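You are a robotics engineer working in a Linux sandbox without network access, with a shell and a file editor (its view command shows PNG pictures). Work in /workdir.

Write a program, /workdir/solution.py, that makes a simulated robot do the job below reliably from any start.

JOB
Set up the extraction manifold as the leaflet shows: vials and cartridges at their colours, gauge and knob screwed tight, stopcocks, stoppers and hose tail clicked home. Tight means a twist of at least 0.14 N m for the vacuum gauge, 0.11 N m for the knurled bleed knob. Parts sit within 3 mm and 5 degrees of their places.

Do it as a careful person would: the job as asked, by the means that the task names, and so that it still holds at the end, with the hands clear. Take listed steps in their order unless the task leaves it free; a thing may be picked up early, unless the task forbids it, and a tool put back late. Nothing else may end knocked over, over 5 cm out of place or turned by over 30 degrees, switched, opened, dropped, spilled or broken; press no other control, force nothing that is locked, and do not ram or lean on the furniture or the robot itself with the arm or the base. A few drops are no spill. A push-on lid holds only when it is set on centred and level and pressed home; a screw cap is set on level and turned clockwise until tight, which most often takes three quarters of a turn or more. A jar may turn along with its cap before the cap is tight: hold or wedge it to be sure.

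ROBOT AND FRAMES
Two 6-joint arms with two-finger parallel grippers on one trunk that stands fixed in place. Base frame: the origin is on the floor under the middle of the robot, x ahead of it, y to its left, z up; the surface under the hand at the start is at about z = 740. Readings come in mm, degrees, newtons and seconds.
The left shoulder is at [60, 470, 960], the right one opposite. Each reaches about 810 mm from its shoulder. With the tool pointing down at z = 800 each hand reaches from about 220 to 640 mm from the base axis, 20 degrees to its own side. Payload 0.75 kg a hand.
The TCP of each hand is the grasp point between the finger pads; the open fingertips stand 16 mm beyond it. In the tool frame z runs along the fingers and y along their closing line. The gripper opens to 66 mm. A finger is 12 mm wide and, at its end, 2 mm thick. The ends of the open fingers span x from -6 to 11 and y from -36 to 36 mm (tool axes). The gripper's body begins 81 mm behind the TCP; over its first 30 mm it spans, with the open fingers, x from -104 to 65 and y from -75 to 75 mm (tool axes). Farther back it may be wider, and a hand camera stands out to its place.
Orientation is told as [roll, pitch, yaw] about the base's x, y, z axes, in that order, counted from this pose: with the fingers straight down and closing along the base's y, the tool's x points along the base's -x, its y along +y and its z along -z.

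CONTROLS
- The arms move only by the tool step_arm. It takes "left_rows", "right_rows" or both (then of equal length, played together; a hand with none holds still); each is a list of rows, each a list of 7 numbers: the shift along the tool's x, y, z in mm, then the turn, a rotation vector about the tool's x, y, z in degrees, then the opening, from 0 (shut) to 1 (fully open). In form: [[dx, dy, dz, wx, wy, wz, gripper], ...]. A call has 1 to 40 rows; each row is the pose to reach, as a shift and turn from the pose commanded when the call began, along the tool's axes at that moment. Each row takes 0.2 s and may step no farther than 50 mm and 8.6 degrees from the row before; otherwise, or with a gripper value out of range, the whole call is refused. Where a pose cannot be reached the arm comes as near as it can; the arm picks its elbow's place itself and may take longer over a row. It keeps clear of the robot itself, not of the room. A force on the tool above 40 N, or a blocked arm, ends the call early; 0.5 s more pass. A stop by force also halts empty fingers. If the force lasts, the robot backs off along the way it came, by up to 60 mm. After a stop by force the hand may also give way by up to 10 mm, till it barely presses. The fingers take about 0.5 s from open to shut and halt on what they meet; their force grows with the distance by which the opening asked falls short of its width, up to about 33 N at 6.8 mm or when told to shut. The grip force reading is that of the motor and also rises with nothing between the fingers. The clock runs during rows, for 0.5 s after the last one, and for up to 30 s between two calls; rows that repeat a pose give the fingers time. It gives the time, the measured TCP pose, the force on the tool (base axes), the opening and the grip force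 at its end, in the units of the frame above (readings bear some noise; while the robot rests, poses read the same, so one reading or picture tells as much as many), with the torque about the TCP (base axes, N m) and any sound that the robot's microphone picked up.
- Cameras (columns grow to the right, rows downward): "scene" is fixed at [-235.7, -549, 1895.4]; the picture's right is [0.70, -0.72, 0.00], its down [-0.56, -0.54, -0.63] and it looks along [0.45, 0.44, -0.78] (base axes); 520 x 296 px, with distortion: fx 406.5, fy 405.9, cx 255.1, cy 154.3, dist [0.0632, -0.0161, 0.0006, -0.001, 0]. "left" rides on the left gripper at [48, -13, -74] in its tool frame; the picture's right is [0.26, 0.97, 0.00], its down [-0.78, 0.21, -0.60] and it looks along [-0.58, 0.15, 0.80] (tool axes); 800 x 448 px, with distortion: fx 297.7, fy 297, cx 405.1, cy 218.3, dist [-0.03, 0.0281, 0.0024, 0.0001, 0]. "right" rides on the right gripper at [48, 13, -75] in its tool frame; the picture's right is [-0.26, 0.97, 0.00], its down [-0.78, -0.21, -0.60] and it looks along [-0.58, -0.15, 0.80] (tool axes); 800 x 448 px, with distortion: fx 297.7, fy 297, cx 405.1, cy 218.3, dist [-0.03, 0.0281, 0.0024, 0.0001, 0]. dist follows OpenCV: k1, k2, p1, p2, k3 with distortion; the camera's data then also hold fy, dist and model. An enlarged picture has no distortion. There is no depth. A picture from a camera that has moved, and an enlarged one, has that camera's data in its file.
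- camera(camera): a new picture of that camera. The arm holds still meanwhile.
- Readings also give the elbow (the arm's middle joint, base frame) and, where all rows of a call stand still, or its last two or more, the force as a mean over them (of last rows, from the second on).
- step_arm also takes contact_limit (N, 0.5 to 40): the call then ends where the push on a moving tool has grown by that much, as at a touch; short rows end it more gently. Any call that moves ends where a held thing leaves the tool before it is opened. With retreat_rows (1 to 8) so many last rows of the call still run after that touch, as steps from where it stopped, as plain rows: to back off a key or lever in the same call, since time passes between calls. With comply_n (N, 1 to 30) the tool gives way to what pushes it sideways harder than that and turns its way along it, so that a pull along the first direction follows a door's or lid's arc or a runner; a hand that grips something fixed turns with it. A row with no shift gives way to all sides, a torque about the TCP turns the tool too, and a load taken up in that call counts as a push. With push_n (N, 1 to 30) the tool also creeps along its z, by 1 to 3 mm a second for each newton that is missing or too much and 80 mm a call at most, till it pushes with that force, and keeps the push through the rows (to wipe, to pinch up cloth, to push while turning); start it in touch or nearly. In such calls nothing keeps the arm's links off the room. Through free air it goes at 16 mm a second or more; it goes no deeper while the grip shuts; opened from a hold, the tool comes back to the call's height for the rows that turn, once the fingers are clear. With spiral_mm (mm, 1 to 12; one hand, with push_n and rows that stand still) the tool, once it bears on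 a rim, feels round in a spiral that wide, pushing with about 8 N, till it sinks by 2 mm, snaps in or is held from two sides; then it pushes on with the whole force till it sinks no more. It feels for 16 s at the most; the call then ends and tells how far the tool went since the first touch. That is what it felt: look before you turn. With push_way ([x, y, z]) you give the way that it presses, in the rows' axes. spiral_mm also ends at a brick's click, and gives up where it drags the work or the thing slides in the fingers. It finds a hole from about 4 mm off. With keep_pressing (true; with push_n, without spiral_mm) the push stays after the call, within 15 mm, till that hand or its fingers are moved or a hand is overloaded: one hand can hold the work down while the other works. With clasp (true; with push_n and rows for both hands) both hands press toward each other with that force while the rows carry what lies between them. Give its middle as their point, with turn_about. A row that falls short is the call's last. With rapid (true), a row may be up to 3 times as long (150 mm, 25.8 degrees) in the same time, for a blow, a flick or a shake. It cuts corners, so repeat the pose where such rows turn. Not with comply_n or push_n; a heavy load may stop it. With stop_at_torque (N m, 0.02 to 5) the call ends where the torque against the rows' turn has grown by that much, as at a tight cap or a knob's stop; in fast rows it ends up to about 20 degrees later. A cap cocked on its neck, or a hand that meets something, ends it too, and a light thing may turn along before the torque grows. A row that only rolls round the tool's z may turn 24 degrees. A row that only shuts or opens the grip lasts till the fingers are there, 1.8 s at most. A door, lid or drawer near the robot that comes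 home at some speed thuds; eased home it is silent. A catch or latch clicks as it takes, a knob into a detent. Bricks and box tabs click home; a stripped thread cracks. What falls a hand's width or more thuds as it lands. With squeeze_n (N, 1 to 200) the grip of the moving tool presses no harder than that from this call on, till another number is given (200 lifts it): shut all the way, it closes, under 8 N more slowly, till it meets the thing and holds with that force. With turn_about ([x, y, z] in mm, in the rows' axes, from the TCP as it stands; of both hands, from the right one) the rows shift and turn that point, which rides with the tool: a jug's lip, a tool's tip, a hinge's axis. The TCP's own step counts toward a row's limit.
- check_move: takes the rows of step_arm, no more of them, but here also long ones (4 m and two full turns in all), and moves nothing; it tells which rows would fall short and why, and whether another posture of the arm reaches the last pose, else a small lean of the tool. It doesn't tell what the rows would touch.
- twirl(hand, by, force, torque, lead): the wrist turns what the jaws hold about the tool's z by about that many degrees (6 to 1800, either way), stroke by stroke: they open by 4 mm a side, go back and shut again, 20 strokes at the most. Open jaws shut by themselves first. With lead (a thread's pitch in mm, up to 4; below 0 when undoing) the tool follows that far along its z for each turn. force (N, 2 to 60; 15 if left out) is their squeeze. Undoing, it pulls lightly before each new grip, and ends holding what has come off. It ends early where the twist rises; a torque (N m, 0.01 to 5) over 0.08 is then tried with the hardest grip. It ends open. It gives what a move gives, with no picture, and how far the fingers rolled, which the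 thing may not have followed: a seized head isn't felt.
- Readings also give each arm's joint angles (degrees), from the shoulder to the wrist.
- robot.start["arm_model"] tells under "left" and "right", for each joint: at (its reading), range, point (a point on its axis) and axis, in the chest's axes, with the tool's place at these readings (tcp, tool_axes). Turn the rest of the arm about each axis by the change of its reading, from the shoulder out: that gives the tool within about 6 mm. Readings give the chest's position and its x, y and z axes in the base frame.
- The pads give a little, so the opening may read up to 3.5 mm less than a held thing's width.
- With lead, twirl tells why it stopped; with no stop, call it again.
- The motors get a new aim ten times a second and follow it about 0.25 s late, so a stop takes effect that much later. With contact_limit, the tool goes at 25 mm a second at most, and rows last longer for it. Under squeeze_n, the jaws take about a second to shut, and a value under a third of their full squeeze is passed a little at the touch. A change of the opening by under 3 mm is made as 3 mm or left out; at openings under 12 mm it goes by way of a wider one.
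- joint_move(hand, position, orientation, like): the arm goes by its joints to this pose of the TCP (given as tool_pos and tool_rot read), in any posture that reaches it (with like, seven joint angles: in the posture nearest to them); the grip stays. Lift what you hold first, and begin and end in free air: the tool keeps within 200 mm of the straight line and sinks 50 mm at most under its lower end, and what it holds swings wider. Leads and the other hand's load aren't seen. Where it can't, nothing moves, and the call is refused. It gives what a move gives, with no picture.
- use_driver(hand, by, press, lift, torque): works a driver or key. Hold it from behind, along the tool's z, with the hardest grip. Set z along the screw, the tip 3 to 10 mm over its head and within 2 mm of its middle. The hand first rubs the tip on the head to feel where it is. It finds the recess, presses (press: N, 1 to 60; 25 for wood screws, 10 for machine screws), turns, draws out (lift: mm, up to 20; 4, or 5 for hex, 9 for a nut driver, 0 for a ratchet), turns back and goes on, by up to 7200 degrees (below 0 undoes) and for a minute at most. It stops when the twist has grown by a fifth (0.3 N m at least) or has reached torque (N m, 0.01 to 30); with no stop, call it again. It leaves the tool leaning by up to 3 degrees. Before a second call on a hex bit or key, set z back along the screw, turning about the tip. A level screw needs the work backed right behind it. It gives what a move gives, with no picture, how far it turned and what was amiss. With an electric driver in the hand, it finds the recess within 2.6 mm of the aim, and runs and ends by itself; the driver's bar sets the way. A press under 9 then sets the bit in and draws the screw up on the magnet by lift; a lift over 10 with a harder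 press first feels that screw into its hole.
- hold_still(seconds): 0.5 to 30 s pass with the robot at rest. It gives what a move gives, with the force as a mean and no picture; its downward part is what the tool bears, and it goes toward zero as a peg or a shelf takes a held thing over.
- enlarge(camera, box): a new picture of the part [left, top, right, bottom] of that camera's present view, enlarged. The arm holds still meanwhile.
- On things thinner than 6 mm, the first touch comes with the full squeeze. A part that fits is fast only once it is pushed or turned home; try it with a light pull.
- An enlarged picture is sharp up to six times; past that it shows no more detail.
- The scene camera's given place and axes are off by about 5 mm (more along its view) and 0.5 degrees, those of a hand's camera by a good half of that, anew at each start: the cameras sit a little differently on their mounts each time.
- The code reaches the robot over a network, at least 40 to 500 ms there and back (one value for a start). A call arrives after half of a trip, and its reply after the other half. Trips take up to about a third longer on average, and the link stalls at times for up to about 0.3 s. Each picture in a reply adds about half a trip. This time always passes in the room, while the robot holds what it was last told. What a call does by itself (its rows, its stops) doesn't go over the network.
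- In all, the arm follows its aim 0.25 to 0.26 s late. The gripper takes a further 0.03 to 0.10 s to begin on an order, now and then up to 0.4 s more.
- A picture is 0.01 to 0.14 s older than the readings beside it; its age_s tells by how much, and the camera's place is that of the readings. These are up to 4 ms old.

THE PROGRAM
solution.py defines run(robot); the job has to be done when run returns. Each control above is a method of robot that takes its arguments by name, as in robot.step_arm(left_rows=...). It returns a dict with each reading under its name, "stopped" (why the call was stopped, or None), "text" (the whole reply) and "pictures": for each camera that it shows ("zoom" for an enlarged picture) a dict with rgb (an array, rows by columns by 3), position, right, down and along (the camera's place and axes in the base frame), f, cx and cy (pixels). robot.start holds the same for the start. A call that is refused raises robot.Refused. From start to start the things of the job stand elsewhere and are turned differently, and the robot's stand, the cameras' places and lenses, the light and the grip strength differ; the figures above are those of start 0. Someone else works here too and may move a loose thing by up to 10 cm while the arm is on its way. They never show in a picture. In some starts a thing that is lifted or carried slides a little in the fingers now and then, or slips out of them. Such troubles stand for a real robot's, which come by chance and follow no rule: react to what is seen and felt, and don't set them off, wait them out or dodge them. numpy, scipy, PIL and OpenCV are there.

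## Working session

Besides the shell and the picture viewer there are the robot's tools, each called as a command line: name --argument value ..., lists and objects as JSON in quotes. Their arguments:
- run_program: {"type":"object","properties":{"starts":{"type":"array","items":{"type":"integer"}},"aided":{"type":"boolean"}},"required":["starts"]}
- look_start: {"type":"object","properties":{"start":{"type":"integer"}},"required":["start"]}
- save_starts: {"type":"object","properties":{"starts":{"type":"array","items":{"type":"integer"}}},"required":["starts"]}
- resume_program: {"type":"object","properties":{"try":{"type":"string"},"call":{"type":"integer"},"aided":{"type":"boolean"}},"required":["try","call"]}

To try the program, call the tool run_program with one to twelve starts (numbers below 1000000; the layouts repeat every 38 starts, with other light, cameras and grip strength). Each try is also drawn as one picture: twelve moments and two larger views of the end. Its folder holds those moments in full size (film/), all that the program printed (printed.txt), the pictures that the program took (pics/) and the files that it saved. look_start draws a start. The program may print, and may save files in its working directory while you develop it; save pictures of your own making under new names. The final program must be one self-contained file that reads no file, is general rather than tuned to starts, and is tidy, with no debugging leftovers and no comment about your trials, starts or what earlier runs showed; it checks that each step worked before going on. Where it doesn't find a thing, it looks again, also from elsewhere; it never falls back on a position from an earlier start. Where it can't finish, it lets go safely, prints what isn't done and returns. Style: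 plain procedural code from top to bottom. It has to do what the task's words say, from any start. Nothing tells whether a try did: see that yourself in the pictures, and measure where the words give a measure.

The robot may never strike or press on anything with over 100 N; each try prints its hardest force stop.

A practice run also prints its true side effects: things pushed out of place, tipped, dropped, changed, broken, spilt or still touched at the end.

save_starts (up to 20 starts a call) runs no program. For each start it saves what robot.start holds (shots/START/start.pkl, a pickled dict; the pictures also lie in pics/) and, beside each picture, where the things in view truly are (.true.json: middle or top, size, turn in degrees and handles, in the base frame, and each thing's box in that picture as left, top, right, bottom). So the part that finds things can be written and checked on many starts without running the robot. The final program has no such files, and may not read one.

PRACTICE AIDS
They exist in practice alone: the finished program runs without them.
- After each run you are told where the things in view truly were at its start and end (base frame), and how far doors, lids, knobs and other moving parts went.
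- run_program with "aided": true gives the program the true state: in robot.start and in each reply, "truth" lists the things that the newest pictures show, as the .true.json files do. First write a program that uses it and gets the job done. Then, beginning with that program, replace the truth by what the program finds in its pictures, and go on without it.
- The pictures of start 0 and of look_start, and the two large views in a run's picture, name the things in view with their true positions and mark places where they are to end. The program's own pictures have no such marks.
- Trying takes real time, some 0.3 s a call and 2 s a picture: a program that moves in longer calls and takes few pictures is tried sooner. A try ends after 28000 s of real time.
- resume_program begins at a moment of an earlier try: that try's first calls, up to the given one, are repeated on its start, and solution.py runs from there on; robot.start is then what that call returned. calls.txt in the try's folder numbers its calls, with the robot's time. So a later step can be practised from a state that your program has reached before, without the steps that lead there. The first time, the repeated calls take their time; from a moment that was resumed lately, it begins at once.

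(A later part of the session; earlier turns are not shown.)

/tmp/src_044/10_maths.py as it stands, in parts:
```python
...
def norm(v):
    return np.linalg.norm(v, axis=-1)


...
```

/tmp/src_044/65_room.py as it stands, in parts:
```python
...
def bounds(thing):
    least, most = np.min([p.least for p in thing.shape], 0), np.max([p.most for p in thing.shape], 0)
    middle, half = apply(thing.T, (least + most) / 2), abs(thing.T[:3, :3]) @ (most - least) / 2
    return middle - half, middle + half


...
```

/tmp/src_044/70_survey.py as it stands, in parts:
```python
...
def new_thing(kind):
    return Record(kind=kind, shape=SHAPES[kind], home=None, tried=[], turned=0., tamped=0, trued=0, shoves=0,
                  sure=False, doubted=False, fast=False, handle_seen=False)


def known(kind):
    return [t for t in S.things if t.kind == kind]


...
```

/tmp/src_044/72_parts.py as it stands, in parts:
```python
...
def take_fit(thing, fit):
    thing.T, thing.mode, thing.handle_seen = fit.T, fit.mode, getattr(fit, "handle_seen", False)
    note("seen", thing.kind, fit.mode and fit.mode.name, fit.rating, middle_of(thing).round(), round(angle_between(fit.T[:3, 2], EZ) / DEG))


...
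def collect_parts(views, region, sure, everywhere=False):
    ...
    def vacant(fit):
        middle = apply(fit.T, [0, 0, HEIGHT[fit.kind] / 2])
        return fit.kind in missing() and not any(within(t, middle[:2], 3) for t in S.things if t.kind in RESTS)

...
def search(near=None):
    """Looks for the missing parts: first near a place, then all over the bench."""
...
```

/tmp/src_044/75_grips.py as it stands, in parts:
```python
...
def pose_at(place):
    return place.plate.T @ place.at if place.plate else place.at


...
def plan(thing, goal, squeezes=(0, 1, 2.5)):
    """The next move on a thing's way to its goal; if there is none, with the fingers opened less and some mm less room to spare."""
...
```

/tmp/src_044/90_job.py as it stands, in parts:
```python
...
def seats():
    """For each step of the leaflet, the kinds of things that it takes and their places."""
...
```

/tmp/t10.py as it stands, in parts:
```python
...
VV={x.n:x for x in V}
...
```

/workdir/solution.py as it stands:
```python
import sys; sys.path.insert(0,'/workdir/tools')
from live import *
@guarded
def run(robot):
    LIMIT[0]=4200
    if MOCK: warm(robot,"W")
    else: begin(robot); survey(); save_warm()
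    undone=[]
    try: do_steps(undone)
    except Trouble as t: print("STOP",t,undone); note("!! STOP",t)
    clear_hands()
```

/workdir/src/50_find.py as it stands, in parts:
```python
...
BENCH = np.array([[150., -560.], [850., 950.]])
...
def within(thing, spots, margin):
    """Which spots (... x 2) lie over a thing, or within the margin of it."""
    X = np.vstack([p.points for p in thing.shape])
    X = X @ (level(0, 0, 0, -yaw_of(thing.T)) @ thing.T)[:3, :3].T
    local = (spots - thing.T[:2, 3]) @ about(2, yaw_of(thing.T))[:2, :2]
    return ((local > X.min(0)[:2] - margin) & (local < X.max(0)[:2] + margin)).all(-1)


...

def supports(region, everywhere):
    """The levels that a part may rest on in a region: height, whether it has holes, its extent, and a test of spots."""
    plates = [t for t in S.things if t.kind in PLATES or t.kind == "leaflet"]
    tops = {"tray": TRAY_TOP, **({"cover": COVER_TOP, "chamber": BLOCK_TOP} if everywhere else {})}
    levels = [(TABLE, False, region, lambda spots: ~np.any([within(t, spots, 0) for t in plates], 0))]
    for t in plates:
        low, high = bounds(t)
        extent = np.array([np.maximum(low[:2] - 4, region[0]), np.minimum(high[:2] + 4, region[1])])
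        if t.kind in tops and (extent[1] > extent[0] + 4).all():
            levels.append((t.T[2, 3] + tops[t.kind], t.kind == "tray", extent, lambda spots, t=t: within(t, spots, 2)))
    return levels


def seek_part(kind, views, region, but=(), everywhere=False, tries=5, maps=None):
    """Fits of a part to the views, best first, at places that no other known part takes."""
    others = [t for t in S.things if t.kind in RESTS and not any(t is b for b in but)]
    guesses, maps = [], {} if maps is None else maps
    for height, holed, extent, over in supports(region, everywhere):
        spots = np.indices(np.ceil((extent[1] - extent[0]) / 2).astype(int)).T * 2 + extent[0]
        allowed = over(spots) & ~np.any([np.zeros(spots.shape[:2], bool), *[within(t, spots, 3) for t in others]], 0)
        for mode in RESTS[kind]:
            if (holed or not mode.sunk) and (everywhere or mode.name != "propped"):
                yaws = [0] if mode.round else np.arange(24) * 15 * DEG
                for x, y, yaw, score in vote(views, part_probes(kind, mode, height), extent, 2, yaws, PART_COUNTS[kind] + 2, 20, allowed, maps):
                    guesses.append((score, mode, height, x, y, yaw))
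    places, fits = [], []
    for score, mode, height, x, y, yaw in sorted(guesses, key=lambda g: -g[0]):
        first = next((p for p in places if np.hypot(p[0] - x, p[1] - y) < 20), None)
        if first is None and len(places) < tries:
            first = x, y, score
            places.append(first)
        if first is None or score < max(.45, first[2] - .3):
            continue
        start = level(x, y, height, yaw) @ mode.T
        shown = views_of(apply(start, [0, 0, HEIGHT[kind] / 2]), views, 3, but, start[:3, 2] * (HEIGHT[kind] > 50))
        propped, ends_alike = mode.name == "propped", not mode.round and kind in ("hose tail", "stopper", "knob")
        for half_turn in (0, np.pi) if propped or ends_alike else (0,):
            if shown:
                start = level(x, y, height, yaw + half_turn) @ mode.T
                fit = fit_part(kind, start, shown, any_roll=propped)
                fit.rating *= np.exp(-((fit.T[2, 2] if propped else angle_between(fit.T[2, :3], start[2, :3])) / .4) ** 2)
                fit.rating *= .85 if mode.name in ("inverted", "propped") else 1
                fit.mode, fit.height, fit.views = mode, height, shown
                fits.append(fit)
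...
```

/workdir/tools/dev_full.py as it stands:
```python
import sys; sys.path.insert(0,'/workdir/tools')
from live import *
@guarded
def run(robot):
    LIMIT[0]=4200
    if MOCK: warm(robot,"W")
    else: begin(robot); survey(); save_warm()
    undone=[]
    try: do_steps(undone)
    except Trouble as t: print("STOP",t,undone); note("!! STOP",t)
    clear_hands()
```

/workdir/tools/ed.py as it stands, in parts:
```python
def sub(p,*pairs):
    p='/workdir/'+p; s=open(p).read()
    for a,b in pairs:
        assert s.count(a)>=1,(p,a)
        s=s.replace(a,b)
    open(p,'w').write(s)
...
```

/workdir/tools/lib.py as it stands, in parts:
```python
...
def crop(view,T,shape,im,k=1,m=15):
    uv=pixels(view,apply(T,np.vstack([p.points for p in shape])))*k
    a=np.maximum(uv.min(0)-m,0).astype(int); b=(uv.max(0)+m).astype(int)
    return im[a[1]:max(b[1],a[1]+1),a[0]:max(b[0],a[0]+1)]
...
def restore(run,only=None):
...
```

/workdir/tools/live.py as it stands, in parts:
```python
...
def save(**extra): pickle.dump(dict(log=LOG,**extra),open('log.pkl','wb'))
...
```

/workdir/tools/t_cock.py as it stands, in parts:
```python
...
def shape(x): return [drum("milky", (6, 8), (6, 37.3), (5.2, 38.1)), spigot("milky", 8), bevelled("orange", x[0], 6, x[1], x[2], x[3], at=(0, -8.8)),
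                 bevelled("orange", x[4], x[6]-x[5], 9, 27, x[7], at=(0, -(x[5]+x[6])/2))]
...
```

```bash
cd /workdir; python - <<'E'
import sys; sys.path.insert(0,'tools')
from ed import *
sub('src/50_find.py',('''    tops = {"tray": TRAY_TOP, **({"cover": COVER_TOP, "chamber": BLOCK_TOP} if everywhere else {})}
    levels = [(TABLE, False, region, lambda spots: ~np.any([within(t, spots, 0) for t in plates], 0))]
    for t in plates:
''','''    tops = {"tray": TRAY_TOP, **({"cover": COVER_TOP, "block": BLOCK_TOP} if everywhere else {})}
    levels = [(TABLE, False, region, lambda spots: ~np.any([within(t, spots, 0) for t in plates], 0))]
    for t in plates + [Record(kind="block", T=known("chamber")[0].T, shape=MANIFOLD[1:2])]:
'''),
('''def seek_part(kind,''','''def taken(spots, height, but=()):
    """Which spots of a level are taken by known parts."""
    parts = [t for t in S.things if t.kind in RESTS and bounds(t)[1][2] > height and not any(t is b for b in but)]
    return np.any([np.zeros(spots.shape[:-1], bool), *[within(t, spots, 3) for t in parts]], 0)


def seek_part(kind,'''),
('''    others = [t for t in S.things if t.kind in RESTS and not any(t is b for b in but)]
    guesses, maps''','''    guesses, maps'''),
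('''over(spots) & ~np.any([np.zeros(spots.shape[:2], bool), *[within(t, spots, 3) for t in others]], 0)''','''over(spots) & ~taken(spots, height, but)'''))
sub('src/72_parts.py',('''not any(within(t, middle[:2], 3) for t in S.things if t.kind in RESTS)''','''not taken(middle[:2], fit.height)'''))
E
grep -n "taken\b" src/*.py | cut -c1-120
python - <<'E'
s=open('/tmp/t10.py').read().split("views=[VV[179],VV[180]]")[0]
s+='''
lib.ECHO[0]=True
fit=seek_part('stopcock',[VV[179],VV[180]],np.array([[322,78],[394,150.]]),[],True,2)[0]
th=new_thing('stopcock'); S.things.append(th); take_fit(th,fit)
for t in known('stopcock')[:3]+known('stopper'): t.home=True
goal=min([g for k,g in seats()[6]],key=lambda g:norm(pose_at(g)[:2,3]-[358,114]))
t=time.time(); m=plan(th,goal); print(m and m.hand,time.time()-t)
'''
open('/tmp/t10.py','w').write(s)
E
python /tmp/t10.py | cut -c1-170
```

```text
src/50_find.py:207:def taken(spots, height, but=()):
src/50_find.py:208:    """Which spots of a level are taken by known parts."""
src/50_find.py:218:        allowed = over(spots) & ~taken(spots, height, but)
src/70_survey.py:186:        taken = np.array([sum(choices[k][0] is plate for k in picks) for plate, _ in choices])
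src/70_survey.py:187:        picks.append(int((norm(angles[:, None] - angles[picks]).min(1) / (1 + .3 * taken)).argmax()
src/72_parts.py:106:        return fit.kind in missing() and not taken(middle[:2], fit.height)
src/75_grips.py:54:    if name in SNAPPING:  # as a last resort, a small part that lies can be taken by its ends
3 [array([522.09, 155.66, 870.8 ]), array([401.91, 131.27, 871.97]), array([479.07, 147.11, 871.01])]
(179, 180) 0.3
(188, 189) 0.5
   propped 0.73 0.86 [373.69 123.73 875.65] [-0.72  0.7   0.01] -0.8130595167478527
   propped 0.73 0.86 [373.6  123.79 875.65] [-0.72  0.7   0.  ] -0.8138408070180426
   propped 0.42 0.5 [375.42 124.05 875.54] [ 0.73 -0.68 -0.04] -0.7529267146904673
   propped 0.42 0.5 [374.33 124.42 874.95] [ 0.81 -0.58 -0.06] -0.7814887586463731
(181, 182, 183, 184) 1.2
   propped 0.4 0.47 [467.92 116.64 874.98] [ 0.02 -1.    0.03] 0.6743565009315616
   lying 0.39 0.39 [466.32 124.27 875.39] [ 0.1  -0.99  0.02] 0.3362543414692482
   propped 0.38 0.46 [467.89 118.46 874.98] [-0.01  1.   -0.06] 0.6127789552444225
   propped 0.36 0.43 [469.52 113.26 875.29] [-0.13  0.99 -0.  ] 0.8065817346294759
(181, 182, 183, 184, 185, 186, 187) 1.6
   propped 0.49 0.58 [377.   115.96 875.34] [ 0.03 -1.   -0.02] -0.7050987124885482
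   propped 0.46 0.54 [377.84 115.01 875.36] [ 0.05  1.   -0.01] 0.13120386460355066
   propped 0.4 0.47 [467.92 116.64 874.98] [ 0.02 -1.    0.03] 0.6743565009315616
   lying 0.39 0.39 [466.32 124.27 875.39] [ 0.1  -0.99  0.02] 0.3362543414692482Traceback (most recent call last):
  File "/tmp/t10.py", line 18, in <module>
    fit=seek_part('stopcock',[VV[179],VV[180]],np.array([[322,78],[394,150.]]),[],True,2)[0]
        ~~~~~~~~~~~~~~~~~~~~~~~~~~~~~~~~~~~~~~~~~~~~~~~~~~~~~~~~~~~~~~~~~~~~~~~~~~~~~~~~~^^^
IndexError: list index out of range
```

```bash
cd /workdir; python - <<'E'
import sys; sys.path.insert(0,'tools')
from ed import *
sub('src/50_find.py',('def taken(','def occupied('),('~taken(','~occupied('),
('''        if first is None and len(places) < tries:
            first = x, y, score
            places.append(first)
        if first is None or score < max(.45, first[2] - .3):
            continue
''','''        if score < .45 or (score < first[2] - .3 if first else len(places) == tries):
            continue
'''),
('''        propped, ends_alike =''','''        if shown and not first:
            places.append((x, y, score))
        propped, ends_alike ='''))
sub('src/72_parts.py',('not taken(','not occupied('))
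E
python /tmp/t10.py | cut -c1-170; sed -n '/^def seek_part/,$p' src/50_find.py
```

```text
3 [array([522.09, 155.66, 870.8 ]), array([401.91, 131.27, 871.97]), array([479.07, 147.11, 871.01])]
(179, 180) 1.0
   propped 0.73 0.86 [373.45 124.1  875.38] [-0.73  0.69 -0.  ] -0.8032340582722807
   propped 0.64 0.75 [374.21 124.66 875.23] [-0.68  0.73  0.02] -0.7574486920306214
   propped 0.46 0.56 [374.44 123.88 875.19] [ 0.75 -0.65 -0.07] -0.7970910947029011
   propped 0.43 0.51 [375.58 123.86 875.29] [ 0.7  -0.72 -0.04] -0.7356136676917924
(188, 189) 0.5
   propped 0.73 0.86 [373.69 123.73 875.65] [-0.72  0.7   0.01] -0.8130595167478527
   propped 0.73 0.86 [373.6  123.79 875.65] [-0.72  0.7   0.  ] -0.8138408070180426
   propped 0.42 0.5 [375.42 124.05 875.54] [ 0.73 -0.68 -0.04] -0.7529267146904673
   propped 0.42 0.5 [374.33 124.42 874.95] [ 0.81 -0.58 -0.06] -0.7814887586463731
(181, 182, 183, 184) 1.4
   propped 0.49 0.58 [377.   115.96 875.34] [ 0.03 -1.   -0.02] -0.7050987124885482
   propped 0.46 0.54 [377.84 115.01 875.36] [ 0.05  1.   -0.01] 0.13120386460355066
   propped 0.4 0.47 [467.92 116.64 874.98] [ 0.02 -1.    0.03] 0.6743565009315616
   lying 0.39 0.39 [466.32 124.27 875.39] [ 0.1  -0.99  0.02] 0.3362543414692482
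(181, 182, 183, 184, 185, 186, 187) 1.6
   propped 0.49 0.58 [377.   115.96 875.34] [ 0.03 -1.   -0.02] -0.7050987124885482
   propped 0.46 0.54 [377.84 115.01 875.36] [ 0.05  1.   -0.01] 0.13120386460355066
   propped 0.4 0.47 [467.92 116.64 874.98] [ 0.02 -1.    0.03] 0.6743565009315616
   lying 0.39 0.39 [466.32 124.27 875.39] [ 0.1  -0.99  0.02] 0.3362543414692482
0   handle 0.00 1.40 0.42
0   handle 0.00 1.33 0.33
0   handle 0.00 1.40 0.51
0   handle 0.00 1.40 0.36
0   handle 0.00 0.00 0.82
0   handle 0.00 0.00 38.44
0   handle 0.00 0.00 0.35
0   handle 5.00 0.00 39.28
0 seen stopcock propped 0.73 [373. 124. 875.] 90
0 plan stopcock left tilt 70 height 34.50 grip 3.46 take 8.41 total 13.37 direct 13.37 False
left 42.65562987327576
def seek_part(kind, views, region, but=(), everywhere=False, tries=5, maps=None):
    """Fits of a part to the views, best first, at places that no other known part takes."""
    guesses, maps = [], {} if maps is None else maps
    for height, holed, extent, over in supports(region, everywhere):
        spots = np.indices(np.ceil((extent[1] - extent[0]) / 2).astype(int)).T * 2 + extent[0]
        allowed = over(spots) & ~occupied(spots, height, but)
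        for mode in RESTS[kind]:
            if (holed or not mode.sunk) and (everywhere or mode.name != "propped"):
                yaws = [0] if mode.round else np.arange(24) * 15 * DEG
                for x, y, yaw, score in vote(views, part_probes(kind, mode, height), extent, 2, yaws, PART_COUNTS[kind] + 2, 20, allowed, maps):
                    guesses.append((score, mode, height, x, y, yaw))
    places, fits = [], []
    for score, mode, height, x, y, yaw in sorted(guesses, key=lambda g: -g[0]):
        first = next((p for p in places if np.hypot(p[0] - x, p[1] - y) < 20), None)
        if score < .45 or (score < first[2] - .3 if first else len(places) == tries):
            continue
        start = level(x, y, height, yaw) @ mode.T
        shown = views_of(apply(start, [0, 0, HEIGHT[kind] / 2]), views, 3, but, start[:3, 2] * (HEIGHT[kind] > 50))
        if shown and not first:
            places.append((x, y, score))
        propped, ends_alike = mode.name == "propped", not mode.round and kind in ("hose tail", "stopper", "knob")
        for half_turn in (0, np.pi) if propped or ends_alike else (0,):
            if shown:
                start = level(x, y, height, yaw + half_turn) @ mode.T
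                fit = fit_part(kind, start, shown, any_roll=propped)
                fit.rating *= np.exp(-((fit.T[2, 2] if propped else angle_between(fit.T[2, :3], start[2, :3])) / .4) ** 2)
                fit.rating *= .85 if mode.name in ("inverted", "propped") else 1
                fit.mode, fit.height, fit.views = mode, height, shown
                fits.append(fit)
    return sorted(fits, key=lambda f: -f.rating)
```

```bash
cd /workdir; ls tools; cat > /tmp/t11.py <<'E'
import sys; sys.path.insert(0,'/workdir/tools')
from lib import *
import lib
lib.ECHO[0]=False
old={}
src=open('/tmp/src_044/50_find.py').read()
src=src[src.index('def supports'):].replace('def supports','def supports0').replace('in supports(','in supports0(').replace('def seek_part','def seek_part0').replace('for mode in RESTS[kind]:','for mode in RESTS[kind][:3 if kind=="stopcock" else 9]:')
exec(src,lib.__dict__)
for n in sys.argv[1:]:
    D=pickle.load(open(f'/workdir/runs/044_start{n}/log.pkl','rb'))
    k=next(i for i,v in enumerate(D['views']) if any(kind in RESTS for kind,_ in v['T'].values()))
    D,V=restore(f'044_start{n}',range(k)); T=dict(V[k].T.values()); S.held=dict.fromkeys(HANDS)
    S.things=[t for t in S.things if t.kind not in RESTS]
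    for t in S.things: t.T=T[t.kind]
    views=V[:k]; maps={}; line=[]; ta=tb=0
    for kind in RESTS:
        t=time.time(); a=lib.seek_part(kind,views,BENCH,tries=4+PART_COUNTS[kind],maps=maps); ta+=time.time()-t
        t=time.time(); b=lib.seek_part0(kind,views,BENCH,tries=4+PART_COUNTS[kind],maps=maps); tb+=time.time()-t
        ra,rb=[round(f.rating,3) for f in a],[round(f.rating,3) for f in b]
        if ra!=rb: line.append((kind,[float(r) for r in ra if r not in rb],[float(r) for r in rb if r not in ra]))
    print(n,k,round(ta),round(tb),line)
E
(timeout 250 python /tmp/t11.py 192 208 > /tmp/o1.txt 2>&1 &); timeout 250 python /tmp/t11.py 201 214; sleep 5; cat /tmp/o1.txt; python - <<'E'
from PIL import Image
print(Image.open('runs/044_start208/film.png').size)
E
ls runs/044_start208/film
```

```text
__pycache__
ana.py
brief.sh
build.py
cal1.py
cal2.py
calls.py
collect.py
dev.py
dev_full.py
ed.py
ev.sh
exp19.py
gripsheet.py
handviews.py
held.py
layouts.py
lib.py
live.py
mkwarm.py
mock.py
mont.py
nt.sh
partsheet.py
plateviews.py
recal.py
refits.py
show.py
t_aim.py
t_aim2.py
t_aim3.py
t_all.py
t_axial.py
t_blind.py
t_cart.py
t_ch.py
t_cock.py
t_cock2.py
t_depth.py
t_far.py
t_hyst.py
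t_leaf.py
t_link.py
t_lurch.py
t_mem.py
t_model.py
t_parts.py
t_plan.py
t_plates.py
t_reach.py
t_screw.py
t_seek.py
t_shove.py
t_shut.py
t_slide.py
t_slip.py
t_stand.py
t_stiff.py
t_stiff2.py
t_survey.py
t_vial.py
t_way.py
t_why.py
t_yaw.py
top.py
topview.py
201 46 56 15 []
214 43 50 16 []
(1280, 1000)
00_0s.png
01_57s.png
02_134s.png
03_263s.png
04_423s.png
05_663s.png
06_1015s.png
07_1255s.png
08_1555s.png
09_1914s.png
10_2488s.png
11_2913s.png
```

```bash
cd /workdir; cat /tmp/o1.txt; cat > tools/ends.py <<'E'
import sys
from PIL import Image, ImageDraw
run=sys.argv[1]; ns=sys.argv[2:]
W,H=480,346
M=Image.new('RGB',(W*4,H*((len(ns)+3)//4)))
for i,n in enumerate(ns):
    im=Image.open(f'runs/{run}_start{n}/film.png').convert('RGB').crop((int(sys.argv[0]!='')*0,540,640,1000)).resize((W,H),Image.LANCZOS)
    ImageDraw.Draw(im).text((4,H-14),n,fill='red'); M.paste(im,((i%4)*W,(i//4)*H))
M.save('v/ends.png')
E
python tools/ends.py 044 192 208 214 212; cp tools/dev_full.py solution.py; (timeout 400 python tools/mock.py 9 > /tmp/m1.txt 2>&1 &)
```

```text
192 49 60 17 []
208 43 50 17 []
```

View /workdir/runs/044_start208/film.png

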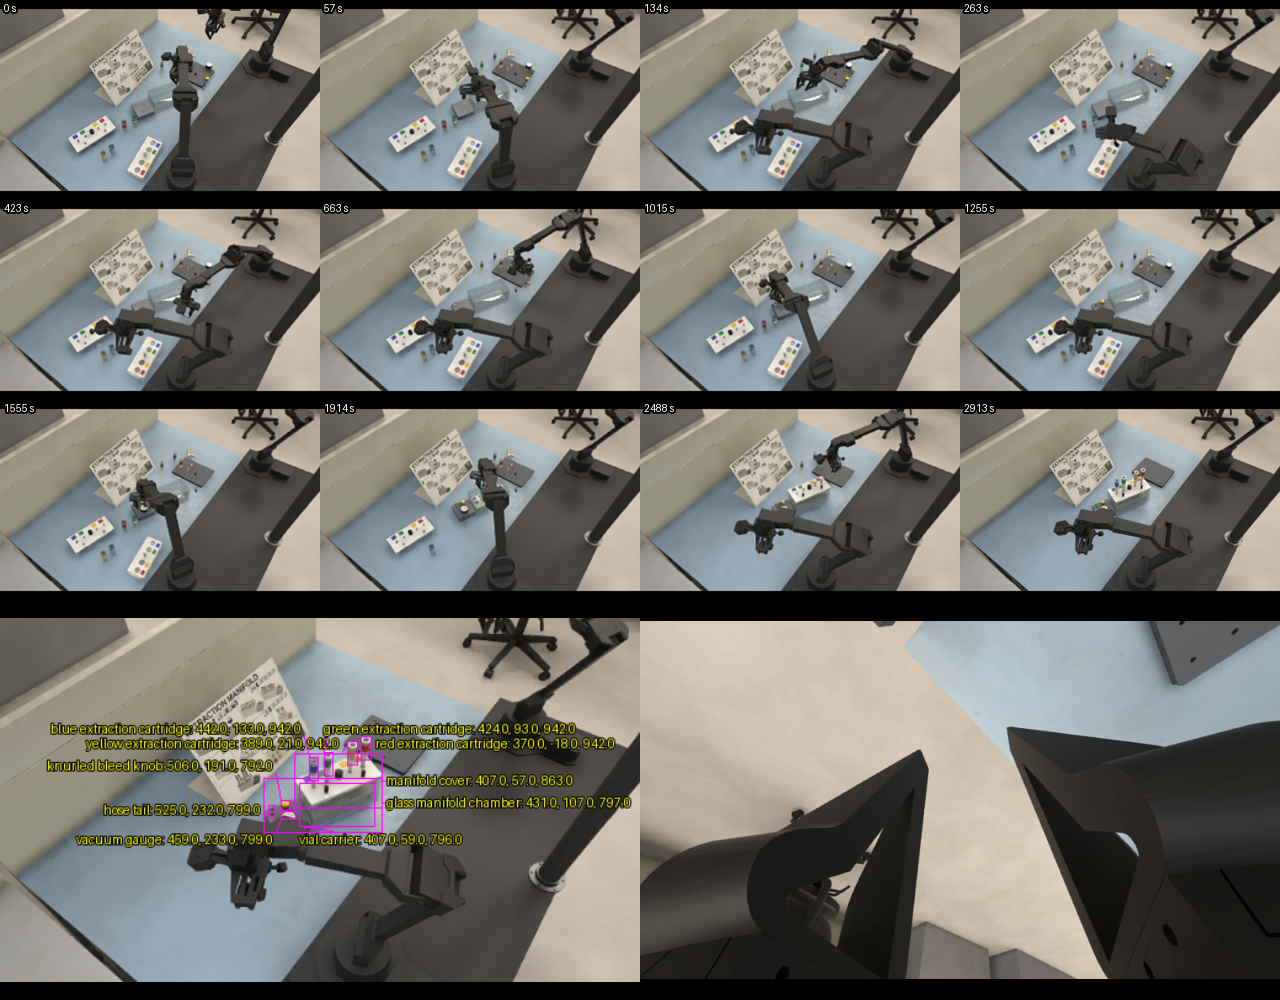

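```bash
cd /workdir; for n in 192 196 199 200 201 206 208 209 211 212 214 215; do python - $n <<'E'
import sys,re
L=open(f'/workdir/runs/044_start{sys.argv[1]}/notes.txt').read().split('\n')
out=[];tw=yaw=None;snap=0;pop=0
for l in L:
    if ' twists ' in l: tw=re.findall(r'-?\d+\.\d*',l)[-2:]
    if re.search(r'\byaw (True|False)',l): yaw=l.split()[-2][0]+l.split()[-1]
    if 'heard' in l: snap+='snap' in l; pop+='pop' in l
    if 'DONE' in l:
        k=l.split('DONE ')[1]
        if k in('knob','gauge'): out.append(f'{k} {"/".join(tw)}')
        if k=='stopcock': out.append(yaw)
print(sys.argv[1],' '.join(out),'snaps',snap,'pops',pop,'done',sum('DONE' in l for l in L))
E
done; sleep 100; tail -n 3 /tmp/m1.txt
```

```text
192 gauge 0.37/0.35 knob 0.15/0.38 T-1.76 T-0.15 T0.04 T-1.59 snaps 7 pops 0 done 19
196 gauge 0.16/0.23 knob 0.39/0.33 T1.56 T-0.94 T-1.60 T0.13 snaps 8 pops 1 done 19
199 gauge 0.02/0.59 knob 0.37/0.4 T-2.60 T0.60 T0.23 T-0.04 snaps 8 pops 1 done 19
200 gauge 0.4/0.44 knob 0.33/0.34 T-0.20 T-0.42 T-1.05 T-1.44 snaps 7 pops 0 done 19
201 knob 0.3/0.27 gauge 0.27/0.42 T-0.93 T1.93 T1.57 T0.22 snaps 7 pops 0 done 19
206 gauge 0.38/0.3 knob 0.15/0.1 T-0.37 T-0.54 T0.69 snaps 6 pops 0 done 14
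208 knob 0.28/0.4 gauge 0.44/0.42 T-2.27 T-0.59 T-1.82 T-0.01 snaps 7 pops 0 done 19
209 gauge 0.31/0.37 knob 0.3/0.29 T0.30 T0.21 T-0.97 T0.45 snaps 7 pops 0 done 19
211 gauge 0.19/0.31 knob 0.22/0.22 T-0.93 T0.04 T0.52 T0.06 snaps 8 pops 1 done 19
212 knob 0.23/0.22 gauge 0.25/0.33 T0.09 T-0.20 T-0.13 T-0.25 snaps 7 pops 0 done 19
214 gauge 0.47/0.41 knob 0.36/0.39 T-1.46 T-0.67 T0.62 T-0.41 snaps 7 pops 0 done 19
215 knob 0.27/0.26 gauge 0.4/0.33 T0.47 T0.07 T-0.38 T0.68 snaps 7 pops 0 done 19
```

```bash
cat /tmp/m1.txt | tail -20; ps aux | grep mock | head
```

```text
cpu 111 calls 870 MB 206
mock time 1787
agent    20668  0.0  0.0   4320  2640 ?        S    08:35   0:00 grep mock
```

```bash
cd /workdir && python tools/build.py && python -m py_compile solution.py && wc -l solution.py && grep -n "note(\|S.tag\|#dev\|open(\|truth\|pickle\|imwrite" solution.py | head; python -m pyflakes solution.py 2>/dev/null | head; cp solution.py /tmp/solution_045.py; cp -r src /tmp/src_045
```

```text
unused top: []
unread fields: set()
/workdir/solution.py 2966 lines; longest 183
2965 solution.py
```

```bash
cd /workdir && sed -n 1,120p solution.py; grep -n "#" solution.py | head -80
```

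```text
"""Sets up the extraction manifold: fittings, carrier, vials, cover, stoppers, stopcocks, cartridges."""
from functools import lru_cache
from types import SimpleNamespace as Record

import cv2
import numpy as np
from scipy.spatial.transform import Rotation

S = Record()  # all that is known of the robot and the bench; run() fills it


class Trouble(Exception):
    """A step did not work out."""


# ------------------------------------------------------------------ poses (4 x 4, mm and radians)

DEG = np.pi / 180
EZ = np.array([0., 0, 1])


def unit(v):
    v = np.asarray(v, float)
    return v / (np.linalg.norm(v, axis=-1, keepdims=True) + 1e-12)


def norm(v):
    return np.linalg.norm(v, axis=-1)


def dot(a, b):
    return (a * b).sum(-1)


def turn(v):
    """Rotation matrices from rotation vectors."""
    v = np.asarray(v, float)
    if v.ndim == 1:
        return cv2.Rodrigues(v)[0]
    return Rotation.from_rotvec(v.reshape(-1, 3)).as_matrix().reshape(v.shape + (3,))


def turn_vector(R):
    if R.ndim == 2:
        return Rotation.from_matrix(R).as_rotvec()
    return Rotation.from_matrix(R.reshape(-1, 3, 3)).as_rotvec().reshape(R.shape[:-1])


def about(axis, angle):
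    """Rotation matrices about the x (0), y (1) or z (2) axis."""
    c, s = np.cos(angle), np.sin(angle)
    R = np.zeros(np.shape(angle) + (3, 3))
    i, j = (axis + 1) % 3, (axis + 2) % 3
    R[..., axis, axis] = 1
    R[..., i, i] = R[..., j, j] = c
    R[..., j, i], R[..., i, j] = s, -s
    return R


def pose(R=np.eye(3), p=np.zeros(3)):
    R, p = np.asarray(R, float), np.asarray(p, float)
    T = np.zeros(np.broadcast_shapes(R.shape[:-2], p.shape[:-1]) + (4, 4))
    T[..., :3, :3], T[..., :3, 3], T[..., 3, 3] = R, p, 1
    return T


def shift(x, y, z):
    return pose(p=[x, y, z])


def level(x, y, z, yaw):
    return pose(about(2, yaw), np.stack(np.broadcast_arrays(x, y, z), -1))


def yaw_of(T):
    return np.arctan2(T[..., 1, 0], T[..., 0, 0])


def inv(T):
    R = np.swapaxes(T[..., :3, :3], -1, -2)
    return pose(R, -(R @ T[..., :3, 3:])[..., 0])


def apply(T, X):
    """Points X (n x 3, or one point) carried by the pose or poses T."""
    X = np.asarray(X, float)
    if X.ndim == 1:
        return T[..., :3, :3] @ X + T[..., :3, 3]
    return X @ np.swapaxes(T[..., :3, :3], -1, -2) + T[..., None, :3, 3]


def nudge(d):
    """A pose from a shift and a rotation vector."""
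    d = np.asarray(d, float)
    return pose(turn(d[..., 3:]), d[..., :3])


def gap(A, B):
    """The shift and rotation vector that lead from A to B, in A's axes."""
    D = inv(A) @ B
    return np.concatenate([D[..., :3, 3], turn_vector(D[..., :3, :3])], -1)


def angle_between(a, b):
    return np.arccos(np.clip(dot(unit(a), unit(b)), -1, 1))


def swing(a, b):
    """The least rotation that takes direction a to direction b."""
    axis = np.cross(a, b)
    if norm(axis) < 1e-9:
        axis = np.cross(a, [.36, .48, .8])
    return turn(unit(axis) * angle_between(a, b))


# ------------------------------------------------------------------ the arms' geometry

HANDS = ("left", "right")
OTHER = {"left": "right", "right": "left"}
SIDE = {"left": 1, "right": -1}
9:S = Record()  # all that is known of the robot and the bench; run() fills it
16:# ------------------------------------------------------------------ poses (4 x 4, mm and radians)
116:# ------------------------------------------------------------------ the arms' geometry
180:# ------------------------------------------------------------------ the shapes of things
291:# What the large things look like from above: groups of material, weight, height and points.
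338:# ------------------------------------------------------------------ pictures
341:# For each material, as seen where the table has the tint above: the ranges of
342:# log brightness, log (red / green) and log (blue / green), and how fast the likeness falls outside them.
364:FAINT = np.array([{"clear": 1, "black": .55, "milky": .55}.get(name, 0) for name in STUFF])  # may be told by contrast alone
558:                blur[:3, :3] = np.eye(3) * (.6 * play) ** 2 + np.outer(sight, sight) * (.07 / girth) ** 2  # sizes are not exact
585:# ------------------------------------------------------------------ where the hands and cameras truly are
587:# For each arm: six joint offsets, three joints' give under weight, and the camera's shift and turn on its mount.
688:# ------------------------------------------------------------------ finding things
822:        if list(STUFF)[k] in COLOUR_PLACES:  # a label may hide a part of the band
855:        if side_on and abs(gap(T, fit.T)[5]) < 20 * DEG:  # from the side, a small turn of the handle can't be told
929:# ------------------------------------------------------------------ driving the arms
933:SAG = np.array([0, -.2, -.1, -.7, -.27, -1]) * DEG          # per N m of weight
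934:FRICTION = np.array([.17, .55, .15, .12, .22, .18]) * DEG   # how far a joint trails its aim
936:GIVE = np.array([.35, .32, .11, 1., .35, 2.]) * DEG         # per N m that the tool exerts
1037:        ways.append(way * (idle < 5))  # a joint that is led for long creeps after its aim
1115:# ------------------------------------------------------------------ keeping clear
1252:    cruising = TABLE + (0 if S.held[hand] else 130)  # an empty hand passes over all that may have been moved
1320:# ------------------------------------------------------------------ looking about
1322:CLEAR_RAY = unit([0, -.42, 1])  # a line of sight, in the camera's frame, that passes well over the fingertips
1577:# ------------------------------------------------------------------ keeping track of the parts
1741:# ------------------------------------------------------------------ choosing grips
1743:# Where each thing can be held: a round piece's radius, and its lower and upper end.
1755:SLIGHT_HOLD = 32  # held higher up than this, a stopcock turns easily in the fingers
1792:    if name in SNAPPING:  # as a last resort, a small part that lies can be taken by its ends
1990:        for h in HANDS if stops[0].plate else ():  # a stop on the bench may be left by way of these holes
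2008:# ------------------------------------------------------------------ taking and putting
2290:    shallow = 0 < place.sunk < 5  # too shallow to tell by sight: the rim is felt first
2291:    gently = family(kind) == "cartridge" and place.sunk > 0  # a stiff hold on it would lever the stopcock loose
2308:                move_plate(place.plate, first_seen)  # else the errors of look after look add up
2318:        unsure = kind == "stopcock" and not held.thing.handle_seen  # then it must not click home yet
2323:        higher = np.clip(max([m[2] for m in misses], default=0), 0, 2.5) * (not shallow)  # the rim was met above where it seems to be
2395:# ------------------------------------------------------------------ screwing
2461:    free, hard = [twist(0)], []  # the torques of strokes with nothing to resist them, and of those at the thread's end
2493:# ------------------------------------------------------------------ sliding the chamber into reach
2546:        trailing = (51 * abs(moves[k, 1]) - lever[:, 1] * moves[k, 1]) / lengths[k]  # pushed from behind, it tips and jams
2593:# ------------------------------------------------------------------ when things go otherwise
2730:# ------------------------------------------------------------------ the job
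2759:    if thing.kind == "hose tail":  # it can stand no nearer than 11 mm beside its stud
2761:    if thing.kind == "cover":  # it can't lie level at this height but with its plug in the chamber
```

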